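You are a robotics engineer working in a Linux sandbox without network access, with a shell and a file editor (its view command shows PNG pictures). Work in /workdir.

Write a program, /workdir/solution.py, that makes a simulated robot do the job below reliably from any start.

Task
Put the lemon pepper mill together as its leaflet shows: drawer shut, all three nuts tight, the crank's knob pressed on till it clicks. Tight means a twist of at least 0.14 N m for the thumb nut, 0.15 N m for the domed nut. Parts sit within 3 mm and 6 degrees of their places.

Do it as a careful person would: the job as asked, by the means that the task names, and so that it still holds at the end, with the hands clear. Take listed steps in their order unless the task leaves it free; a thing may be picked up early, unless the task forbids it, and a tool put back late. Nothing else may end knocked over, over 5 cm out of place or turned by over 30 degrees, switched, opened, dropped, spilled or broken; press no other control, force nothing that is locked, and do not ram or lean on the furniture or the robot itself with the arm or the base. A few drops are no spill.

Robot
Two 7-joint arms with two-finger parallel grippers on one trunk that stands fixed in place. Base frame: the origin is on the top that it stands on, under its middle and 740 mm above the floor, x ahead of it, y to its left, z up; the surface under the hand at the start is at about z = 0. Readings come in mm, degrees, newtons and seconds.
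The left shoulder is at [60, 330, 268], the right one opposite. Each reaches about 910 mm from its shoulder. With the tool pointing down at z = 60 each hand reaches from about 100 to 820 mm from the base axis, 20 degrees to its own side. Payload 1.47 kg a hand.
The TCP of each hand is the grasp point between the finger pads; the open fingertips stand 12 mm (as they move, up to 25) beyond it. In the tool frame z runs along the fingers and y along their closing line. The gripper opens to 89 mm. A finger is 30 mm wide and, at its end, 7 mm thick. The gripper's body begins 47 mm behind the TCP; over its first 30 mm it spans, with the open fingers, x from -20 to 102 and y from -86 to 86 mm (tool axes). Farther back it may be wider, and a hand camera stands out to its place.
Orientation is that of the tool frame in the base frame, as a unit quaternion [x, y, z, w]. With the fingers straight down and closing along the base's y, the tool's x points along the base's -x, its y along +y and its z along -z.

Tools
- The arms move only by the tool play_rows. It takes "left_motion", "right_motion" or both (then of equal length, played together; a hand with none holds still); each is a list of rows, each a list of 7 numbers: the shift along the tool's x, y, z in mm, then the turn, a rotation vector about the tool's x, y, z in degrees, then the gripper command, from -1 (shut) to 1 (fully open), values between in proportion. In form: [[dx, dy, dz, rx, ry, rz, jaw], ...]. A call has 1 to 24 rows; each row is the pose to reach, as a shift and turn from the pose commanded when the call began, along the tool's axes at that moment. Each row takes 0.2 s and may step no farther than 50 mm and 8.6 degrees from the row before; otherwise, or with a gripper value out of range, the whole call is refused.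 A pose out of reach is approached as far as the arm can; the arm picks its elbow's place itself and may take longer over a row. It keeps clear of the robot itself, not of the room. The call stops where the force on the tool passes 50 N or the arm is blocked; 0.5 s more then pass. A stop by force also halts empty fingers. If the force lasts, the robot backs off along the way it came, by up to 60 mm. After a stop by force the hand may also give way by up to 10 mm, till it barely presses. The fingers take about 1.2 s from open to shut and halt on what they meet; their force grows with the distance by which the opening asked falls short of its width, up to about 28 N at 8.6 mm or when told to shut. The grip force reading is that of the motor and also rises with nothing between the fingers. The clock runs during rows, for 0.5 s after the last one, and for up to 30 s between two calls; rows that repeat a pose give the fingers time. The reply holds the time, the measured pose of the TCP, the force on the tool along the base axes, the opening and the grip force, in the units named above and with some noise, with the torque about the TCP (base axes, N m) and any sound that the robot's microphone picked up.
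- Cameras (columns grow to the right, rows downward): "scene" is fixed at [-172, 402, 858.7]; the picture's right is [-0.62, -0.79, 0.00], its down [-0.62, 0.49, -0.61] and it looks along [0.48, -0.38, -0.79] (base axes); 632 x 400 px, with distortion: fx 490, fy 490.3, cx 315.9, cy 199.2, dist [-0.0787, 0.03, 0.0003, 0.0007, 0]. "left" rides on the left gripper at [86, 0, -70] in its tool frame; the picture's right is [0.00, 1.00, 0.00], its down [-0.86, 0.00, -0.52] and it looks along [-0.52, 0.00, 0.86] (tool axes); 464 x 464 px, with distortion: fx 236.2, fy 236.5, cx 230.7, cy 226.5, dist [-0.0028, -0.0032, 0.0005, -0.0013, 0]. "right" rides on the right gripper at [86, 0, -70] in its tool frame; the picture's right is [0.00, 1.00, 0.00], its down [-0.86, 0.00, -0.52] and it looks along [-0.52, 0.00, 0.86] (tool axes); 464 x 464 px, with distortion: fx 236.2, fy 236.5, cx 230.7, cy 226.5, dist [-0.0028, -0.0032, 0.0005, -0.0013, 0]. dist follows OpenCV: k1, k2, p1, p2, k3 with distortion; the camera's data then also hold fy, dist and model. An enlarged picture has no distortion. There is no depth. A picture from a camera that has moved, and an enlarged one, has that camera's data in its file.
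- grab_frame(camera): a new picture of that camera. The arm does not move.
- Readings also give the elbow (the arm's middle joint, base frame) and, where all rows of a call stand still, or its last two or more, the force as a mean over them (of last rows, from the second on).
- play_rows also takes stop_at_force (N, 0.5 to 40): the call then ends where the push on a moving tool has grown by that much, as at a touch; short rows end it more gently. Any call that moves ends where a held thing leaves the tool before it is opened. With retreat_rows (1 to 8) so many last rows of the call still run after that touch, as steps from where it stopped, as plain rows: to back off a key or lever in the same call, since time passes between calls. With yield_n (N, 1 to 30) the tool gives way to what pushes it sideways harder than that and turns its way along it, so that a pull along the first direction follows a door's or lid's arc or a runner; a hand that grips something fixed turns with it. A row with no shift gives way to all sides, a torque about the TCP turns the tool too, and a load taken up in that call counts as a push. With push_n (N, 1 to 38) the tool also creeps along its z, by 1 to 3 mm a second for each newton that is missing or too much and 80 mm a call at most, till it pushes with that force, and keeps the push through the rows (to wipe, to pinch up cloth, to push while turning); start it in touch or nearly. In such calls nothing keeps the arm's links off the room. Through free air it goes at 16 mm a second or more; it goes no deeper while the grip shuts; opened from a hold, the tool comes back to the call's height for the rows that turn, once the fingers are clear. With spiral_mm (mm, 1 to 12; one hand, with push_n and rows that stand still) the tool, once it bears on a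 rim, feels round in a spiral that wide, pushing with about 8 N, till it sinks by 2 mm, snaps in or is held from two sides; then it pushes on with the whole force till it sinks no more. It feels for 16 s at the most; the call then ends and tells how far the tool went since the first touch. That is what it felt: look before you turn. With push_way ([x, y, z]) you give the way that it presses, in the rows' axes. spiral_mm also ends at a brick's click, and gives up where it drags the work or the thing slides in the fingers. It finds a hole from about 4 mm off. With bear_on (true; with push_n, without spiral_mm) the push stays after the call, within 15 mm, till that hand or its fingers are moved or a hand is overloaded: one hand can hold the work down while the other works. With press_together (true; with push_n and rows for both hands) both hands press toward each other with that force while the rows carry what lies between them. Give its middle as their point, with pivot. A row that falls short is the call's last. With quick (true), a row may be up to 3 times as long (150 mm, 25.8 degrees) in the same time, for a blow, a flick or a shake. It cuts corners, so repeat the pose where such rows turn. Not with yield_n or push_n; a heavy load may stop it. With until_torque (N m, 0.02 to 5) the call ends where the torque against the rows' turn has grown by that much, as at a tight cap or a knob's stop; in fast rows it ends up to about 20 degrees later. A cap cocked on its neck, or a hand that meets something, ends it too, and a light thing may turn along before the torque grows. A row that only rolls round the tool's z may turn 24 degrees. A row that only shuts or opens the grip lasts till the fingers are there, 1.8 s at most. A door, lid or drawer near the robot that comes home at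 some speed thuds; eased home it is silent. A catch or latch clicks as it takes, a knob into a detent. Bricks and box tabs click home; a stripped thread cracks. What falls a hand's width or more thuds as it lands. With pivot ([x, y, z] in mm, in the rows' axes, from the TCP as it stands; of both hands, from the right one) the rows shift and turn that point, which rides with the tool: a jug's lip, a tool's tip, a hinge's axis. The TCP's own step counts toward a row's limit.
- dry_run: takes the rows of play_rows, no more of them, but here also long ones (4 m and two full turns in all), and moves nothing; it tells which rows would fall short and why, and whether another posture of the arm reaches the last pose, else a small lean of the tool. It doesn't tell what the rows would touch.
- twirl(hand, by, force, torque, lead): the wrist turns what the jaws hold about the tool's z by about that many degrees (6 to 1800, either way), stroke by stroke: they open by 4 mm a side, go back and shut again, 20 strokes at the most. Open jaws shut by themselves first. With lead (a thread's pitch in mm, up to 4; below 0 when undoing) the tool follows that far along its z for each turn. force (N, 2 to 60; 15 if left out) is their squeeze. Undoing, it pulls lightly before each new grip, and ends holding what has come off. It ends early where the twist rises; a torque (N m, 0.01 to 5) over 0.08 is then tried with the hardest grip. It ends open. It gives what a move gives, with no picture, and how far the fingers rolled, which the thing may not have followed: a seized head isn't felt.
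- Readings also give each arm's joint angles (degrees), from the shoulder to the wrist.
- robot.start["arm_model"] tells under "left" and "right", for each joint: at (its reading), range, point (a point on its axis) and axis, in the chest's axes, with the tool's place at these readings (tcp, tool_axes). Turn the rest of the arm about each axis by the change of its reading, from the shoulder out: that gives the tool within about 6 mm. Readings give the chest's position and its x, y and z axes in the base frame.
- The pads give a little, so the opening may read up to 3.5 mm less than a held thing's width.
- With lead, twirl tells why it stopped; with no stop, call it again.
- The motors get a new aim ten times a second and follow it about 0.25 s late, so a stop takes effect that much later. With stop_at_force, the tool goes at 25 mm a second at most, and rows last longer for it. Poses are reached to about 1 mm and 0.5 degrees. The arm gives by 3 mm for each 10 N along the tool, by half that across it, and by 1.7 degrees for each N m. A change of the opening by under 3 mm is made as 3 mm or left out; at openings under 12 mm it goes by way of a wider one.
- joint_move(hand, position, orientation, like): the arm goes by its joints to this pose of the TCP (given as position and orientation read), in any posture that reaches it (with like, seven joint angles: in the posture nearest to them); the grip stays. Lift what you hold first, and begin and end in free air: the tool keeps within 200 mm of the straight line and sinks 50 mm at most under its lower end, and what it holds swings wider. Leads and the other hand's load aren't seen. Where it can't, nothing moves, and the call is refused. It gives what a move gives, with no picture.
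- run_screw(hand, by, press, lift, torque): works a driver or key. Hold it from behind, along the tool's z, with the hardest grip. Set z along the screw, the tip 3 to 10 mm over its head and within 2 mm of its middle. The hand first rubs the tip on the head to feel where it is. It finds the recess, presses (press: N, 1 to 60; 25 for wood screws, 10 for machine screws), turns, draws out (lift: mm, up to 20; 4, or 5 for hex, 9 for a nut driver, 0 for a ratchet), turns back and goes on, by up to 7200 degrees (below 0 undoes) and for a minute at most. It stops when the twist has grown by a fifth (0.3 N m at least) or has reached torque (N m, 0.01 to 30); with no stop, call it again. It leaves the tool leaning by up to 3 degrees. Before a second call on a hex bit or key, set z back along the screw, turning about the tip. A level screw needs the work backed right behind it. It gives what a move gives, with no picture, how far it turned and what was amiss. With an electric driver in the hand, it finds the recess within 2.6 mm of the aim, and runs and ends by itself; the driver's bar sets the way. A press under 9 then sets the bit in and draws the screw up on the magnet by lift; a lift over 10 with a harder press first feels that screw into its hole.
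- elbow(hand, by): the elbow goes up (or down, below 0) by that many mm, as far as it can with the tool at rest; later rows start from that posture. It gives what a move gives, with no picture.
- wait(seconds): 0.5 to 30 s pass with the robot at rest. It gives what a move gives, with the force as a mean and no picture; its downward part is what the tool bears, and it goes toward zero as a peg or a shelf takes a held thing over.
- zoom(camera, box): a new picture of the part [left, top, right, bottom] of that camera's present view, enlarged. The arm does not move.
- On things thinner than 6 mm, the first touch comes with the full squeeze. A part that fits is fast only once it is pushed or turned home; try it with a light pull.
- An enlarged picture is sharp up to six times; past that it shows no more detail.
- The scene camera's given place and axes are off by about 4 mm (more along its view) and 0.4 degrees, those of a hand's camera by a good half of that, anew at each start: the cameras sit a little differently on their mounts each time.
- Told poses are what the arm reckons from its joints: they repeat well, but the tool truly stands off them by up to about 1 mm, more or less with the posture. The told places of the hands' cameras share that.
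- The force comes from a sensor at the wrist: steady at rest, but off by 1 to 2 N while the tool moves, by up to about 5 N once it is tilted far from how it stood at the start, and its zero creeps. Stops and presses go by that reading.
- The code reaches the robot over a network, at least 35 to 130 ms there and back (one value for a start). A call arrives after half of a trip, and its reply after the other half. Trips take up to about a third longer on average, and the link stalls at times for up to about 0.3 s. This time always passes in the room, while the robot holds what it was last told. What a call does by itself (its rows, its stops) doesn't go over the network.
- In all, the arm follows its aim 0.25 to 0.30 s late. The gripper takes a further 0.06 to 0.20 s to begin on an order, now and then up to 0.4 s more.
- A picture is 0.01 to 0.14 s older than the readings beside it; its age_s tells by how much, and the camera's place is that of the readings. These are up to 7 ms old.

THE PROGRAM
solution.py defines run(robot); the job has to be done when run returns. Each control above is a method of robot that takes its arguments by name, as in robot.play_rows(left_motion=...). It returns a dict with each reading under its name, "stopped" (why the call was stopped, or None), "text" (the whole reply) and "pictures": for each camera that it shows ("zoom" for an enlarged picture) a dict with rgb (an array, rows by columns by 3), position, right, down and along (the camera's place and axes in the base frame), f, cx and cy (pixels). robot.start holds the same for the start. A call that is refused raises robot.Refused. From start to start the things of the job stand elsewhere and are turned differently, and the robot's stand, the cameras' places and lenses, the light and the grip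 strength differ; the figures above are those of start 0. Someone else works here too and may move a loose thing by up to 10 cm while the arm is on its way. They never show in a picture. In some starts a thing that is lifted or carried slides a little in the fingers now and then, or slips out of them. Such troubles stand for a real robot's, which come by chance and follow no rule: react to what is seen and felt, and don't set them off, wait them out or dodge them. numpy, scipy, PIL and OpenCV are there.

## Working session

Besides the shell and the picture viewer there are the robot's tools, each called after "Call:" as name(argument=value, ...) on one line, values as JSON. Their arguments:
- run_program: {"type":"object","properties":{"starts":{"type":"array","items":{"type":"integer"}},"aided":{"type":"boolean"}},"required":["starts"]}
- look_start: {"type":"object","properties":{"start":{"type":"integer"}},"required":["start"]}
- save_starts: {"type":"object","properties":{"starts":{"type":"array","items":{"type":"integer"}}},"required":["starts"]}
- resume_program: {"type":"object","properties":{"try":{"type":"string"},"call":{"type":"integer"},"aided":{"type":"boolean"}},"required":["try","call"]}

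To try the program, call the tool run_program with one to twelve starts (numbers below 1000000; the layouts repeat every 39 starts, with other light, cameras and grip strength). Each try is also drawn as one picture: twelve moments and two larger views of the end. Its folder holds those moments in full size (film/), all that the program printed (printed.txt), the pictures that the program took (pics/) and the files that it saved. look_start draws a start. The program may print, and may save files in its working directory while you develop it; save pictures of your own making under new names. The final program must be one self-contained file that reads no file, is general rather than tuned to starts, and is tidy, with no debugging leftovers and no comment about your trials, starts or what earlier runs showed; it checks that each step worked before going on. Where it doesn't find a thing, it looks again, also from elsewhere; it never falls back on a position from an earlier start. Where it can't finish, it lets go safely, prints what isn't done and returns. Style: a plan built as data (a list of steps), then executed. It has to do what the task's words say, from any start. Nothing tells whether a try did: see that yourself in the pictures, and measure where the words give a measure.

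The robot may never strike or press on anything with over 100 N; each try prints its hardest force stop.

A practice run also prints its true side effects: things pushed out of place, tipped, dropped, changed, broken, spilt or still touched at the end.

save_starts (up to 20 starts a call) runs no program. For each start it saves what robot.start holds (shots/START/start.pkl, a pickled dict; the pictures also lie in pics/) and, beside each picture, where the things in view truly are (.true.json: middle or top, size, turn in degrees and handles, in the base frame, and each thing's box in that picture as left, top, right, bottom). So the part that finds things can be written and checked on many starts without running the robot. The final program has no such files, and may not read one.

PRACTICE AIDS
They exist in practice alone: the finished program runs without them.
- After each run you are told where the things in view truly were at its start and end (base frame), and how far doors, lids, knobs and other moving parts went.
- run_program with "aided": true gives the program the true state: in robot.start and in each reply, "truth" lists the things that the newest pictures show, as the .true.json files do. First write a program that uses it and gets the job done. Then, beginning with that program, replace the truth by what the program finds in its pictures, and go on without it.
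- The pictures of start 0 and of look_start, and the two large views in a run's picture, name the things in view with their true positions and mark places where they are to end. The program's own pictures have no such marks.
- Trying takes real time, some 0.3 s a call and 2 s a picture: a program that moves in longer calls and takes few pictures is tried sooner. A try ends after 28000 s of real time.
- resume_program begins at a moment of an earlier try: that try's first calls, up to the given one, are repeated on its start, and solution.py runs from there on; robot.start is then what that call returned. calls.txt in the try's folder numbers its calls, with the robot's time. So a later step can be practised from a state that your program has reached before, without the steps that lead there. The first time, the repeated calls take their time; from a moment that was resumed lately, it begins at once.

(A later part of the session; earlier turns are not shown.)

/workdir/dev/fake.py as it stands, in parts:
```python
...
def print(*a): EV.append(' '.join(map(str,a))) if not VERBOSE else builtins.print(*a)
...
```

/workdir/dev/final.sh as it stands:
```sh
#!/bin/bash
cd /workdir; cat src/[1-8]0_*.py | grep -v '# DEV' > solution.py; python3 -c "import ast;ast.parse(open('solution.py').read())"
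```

Call:
run_program(starts=[462], aided=true)

```text
start 462: the program crashed; ended at 59 s after 48 calls; force stops 0; side effects: none; picture: runs/063_start462/film.png
truly, at the start (base frame, mm): mill box middle [387.0, 267.0, 44.0], turned -4.0 degrees; mill drawer middle [209.0, 467.0, 20.0], turned -98.0 degrees; ring burr middle [222.0, 186.0, 14.0], turned -20.0 degrees; burr shaft middle [480.0, 558.0, 46.0], turned 28.0 degrees; copper hopper middle [179.0, 584.0, 18.0], turned 8.0 degrees; setting collar middle [161.0, 11.0, 7.0], turned 94.0 degrees; crank middle [419.0, 159.0, 12.0], turned 178.0 degrees; thumb nut middle [269.0, 311.0, 8.0], turned 51.0 degrees; thumb nut middle [289.0, 129.0, 8.0], turned -82.0 degrees; domed nut middle [266.0, 374.0, 10.0], turned 149.0 degrees; crank knob middle [471.0, -43.0, 17.0], turned 140.0 degrees; juice glass middle [350.0, -110.0, 31.0], turned -90.0 degrees; large cone middle [260.0, -160.0, 28.0], turned -90.0 degrees; leaflet middle [611.0, 296.0, 133.0], turned -88.0 degrees; spouted juice bowl middle [388.0, -225.0, 20.0], turned -90.0 degrees
truly, at the end (base frame, mm): mill box middle [387.0, 267.0, 44.0], turned -4.0 degrees; mill drawer middle [209.0, 467.0, 20.0], turned -98.0 degrees; ring burr middle [222.0, 186.0, 14.0], turned -20.0 degrees; burr shaft middle [480.0, 558.0, 46.0], turned 28.0 degrees; copper hopper middle [179.0, 584.0, 18.0], turned 8.0 degrees; setting collar middle [161.0, 11.0, 7.0], turned 94.0 degrees; crank middle [419.0, 159.0, 12.0], turned 178.0 degrees; thumb nut middle [269.0, 311.0, 8.0], turned 51.0 degrees; thumb nut middle [289.0, 129.0, 8.0], turned -82.0 degrees; domed nut middle [196.0, 271.0, 10.0], turned 173.0 degrees; crank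 knob middle [471.0, -43.0, 17.0], turned 140.0 degrees; leaflet middle [611.0, 296.0, 133.0], turned -88.0 degrees; large cone middle [260.0, -160.0, 28.0], turned -90.0 degrees
met False
opening 22.4
moved [197.23 267.57   0.  ]
Traceback (most recent call last):
  File "solution.py", line 2241, in run
    raise RuntimeError("end of the test driver; this is not the solution")
RuntimeError: end of the test driver; this is not the solution
```

```bash
cd /workdir; cp old/final_0635.py solution.py; grep -c '## DRY' runs/063_start462/trace.txt; grep '## DRY' runs/063_start462/trace.txt | cut -c1-260 | sed -n '1p;20,24p'; grep -v '## DRY' runs/063_start462/trace.txt | sed -E 's/ j \[[^]]*\]//; s/ T \[[^]]*\]//' | tail -n 18 | cut -c1-200
```

```text
20
## DRY right 6 [194.19 268.61  30.  ] yaw -119.8 tilt 15.0 stretch 479 roll 19 right hand would fall short: row 1, 2 (row 1: the arm would meet the other arm; short by 70.0 mm and 0.0 degrees; another posture of the arm reaches the last pose)
## DRY right 8 [195.8 298.6  30. ] yaw -59.8 tilt 15.0 stretch 523 roll -47 right hand would fall short: row 1, 2, 3, 4 (row 1: the arm would meet the other arm; short by 64.0 mm and 0.0 degrees; another posture of the arm reaches the last pose)
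t: 25.0 r swing<use [ 369.8 -442.7  399.8] yaw 159.9 F [-0.1 -0.1  0. ] w 88.8 
t: 26.6 r open_to [ 369.7 -443.2  399.8] yaw 159.8 F [0. 0. 0.] w 39.6 
t: 32.0 r follow<move [355.3  75.8 142.8] yaw -160.4 F [ 0.2 -0.1  0.1] w 39.6 
t: 34.4 r follow<move [238.4 278.8  73.7] yaw -150.2 F [ 0.2  0.  -0.2] w 39.6 
t: 35.6 r follow<move [256.9 368.9  64.3] yaw -150.2 F [0.3 0.3 0.3] w 39.6 
t: 38.2 r follow<feel [265.4 373.2  30.2] yaw -149.8 F [0.3 0.1 0.2] w 39.6 
t: 39.7 r open_to [264.6 373.2  30. ] yaw -149.8 F [-0.1  0.1  0.4] w 22.4 
t: 40.7 r follow<move [261.7 371.6  44.5] yaw -149.8 F [-0.1  0.2 -0.5] w 22.4 
t: 46.1 r follow<move<work_free<put_aside [304.5 329.6 155.1] yaw -149.9 F [-0.1  0.1 -0.2] w 22.4 
t: 48.4 r follow<move<travel<put_down [194.3 268.2  89.3] yaw -119.8 F [ 0.1  0.  -0.1] w 22.4 
t: 50.8 r follow<feel<put_down<<genexpr> [194.5 268.8  46. ] yaw -119.8 F [-0.2  0.  -0.4] w 22.4 
t: 52.4 r follow<feel<put_down<<genexpr> [194.6 268.8  36.2] yaw -119.8 F [-0.1  0.1 -0.4] w 22.4 
t: 54.9 r follow<feel<put_down<<genexpr> [194.6 269.3  29.9] yaw -119.8 F [-0.2  0.4  0.7] w 22.4 stopped in row 9 (right hand): the force on the tool changed by as much as was asked; the commanded po
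t: 56.1 r open_to<let_go<put_down<<genexpr> [194.6 269.3  29.9] yaw -119.8 F [0.  0.2 0.3] w 35.6 
t: 57.5 r follow<move<let_go<put_down [190.5 260.9  62. ] yaw -119.8 F [-0.2 -0.1 -0.1] w 35.6 
t: 58.6 r rest<measure<is_near<put_down [190.4 261.   61.8] yaw -119.8 F [-0.4  0.1  0. ] w 35.6 
PIC v001_measure
## fit domed nut [197.23 267.57   0.  ] yaw 29.9 tilt 0.0 q 0.83 n 90 moved [ 2.23 -2.43  0.  ] 0.0 TRUE-est [-1.23  3.43  0.  ] dyaw 0.0 tilt 0
```

```bash
cd /workdir; (timeout 35 python3 dev/fake.py 36,1,5,15,35,38,2 0 0 > /tmp/f1.txt 2>&1 & timeout 35 python3 dev/fake.py 6,8,9,10,11,12 0 1 > /tmp/f2.txt 2>&1; wait); cut -c1-160 /tmp/f1.txt /tmp/f2.txt; dev/final.sh; diff old/final_0635.py solution.py; python3 -c "
import runpy; m=runpy.run_path('solution.py'); print(len(m['PLAN']), m['run'])"; grep -nE 'DEV|open\(|pickle|truth|RuntimeError' solution.py; tail -n 9 solution.py; cp solution.py old/final_0747.py
```

```text
36 ok 11 4 3s 
1 ok 12 1 3s 
5 ok 11 4 3s 
15 ok 15 3 4s 
35 ok 13 6 4s 
38 ok 16 7 4s 
2 ok 13 4 4s 
6 ok 13 3 5s 
8 ok 14 2 5s 
9 ok 14 3 3s 
10 ok 15 9 3s 
11 ok 13 3 4s 
12 ok 14 3 4s 
1127a1128,1138
>     def work_free(self):
>         """Leave a spot at the limit of the arm's reach on a slant. Returns False if there is no room for that."""
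>         hand, discs, points = self.hand, self.obstacles(), self.hand.shape()
>         goals = [hand.aim.shifted(60 * heading(way) + rise * UP) for way, rise in product(ANY_YAW, (110, 50, 0))]
>         for goal in sorted(goals, key=hand.strain_at):
>             room = min(gap(hand.aim.toward(goal, share).carry(points), discs) for share in np.linspace(0.1, 1, 10))
>             if room > 5 and hand.strain_at(goal) < hand.strain_at(hand.aim) and hand.can_follow([goal]):
>                 hand.move(goal, stride=12)
>                 return True
>         return False
> 
1420c1431,1432
<         if not self.travel(tool.raised(60), tool):
---
>         just_lifted = pose is part.taken_from and length(tool.at - hand.aim.at) < 20
>         if not just_lifted and not self.travel(tool.raised(60), tool):
1459a1472,1475
>         """Set the part in the hand in a free place, or else back where it was."""
>         def placed():
>             return any(self.put_down(pose) for pose, _ in zip(self.free_places(part, useful), range(20)))
> 
1461c1477
<         if not any(self.put_down(pose) for pose, _ in zip(self.free_places(part, useful), range(20))):
---
>         if not placed() and not (self.work_free() and placed()):
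18 <function run at 0x7f0e4b2385e0>


def run(robot):
    bench = Bench(robot, [Part(name, kind) for name, kind in PARTS.items()])
    for number, step in enumerate(PLAN):
        if not carry_out(bench, step, bench.recover):
            print("Not done: " + "; ".join(left.what for left in PLAN[number:]) + ".")
            break
    carry_out(bench, LAST_STEP, bench.free_hands)
```

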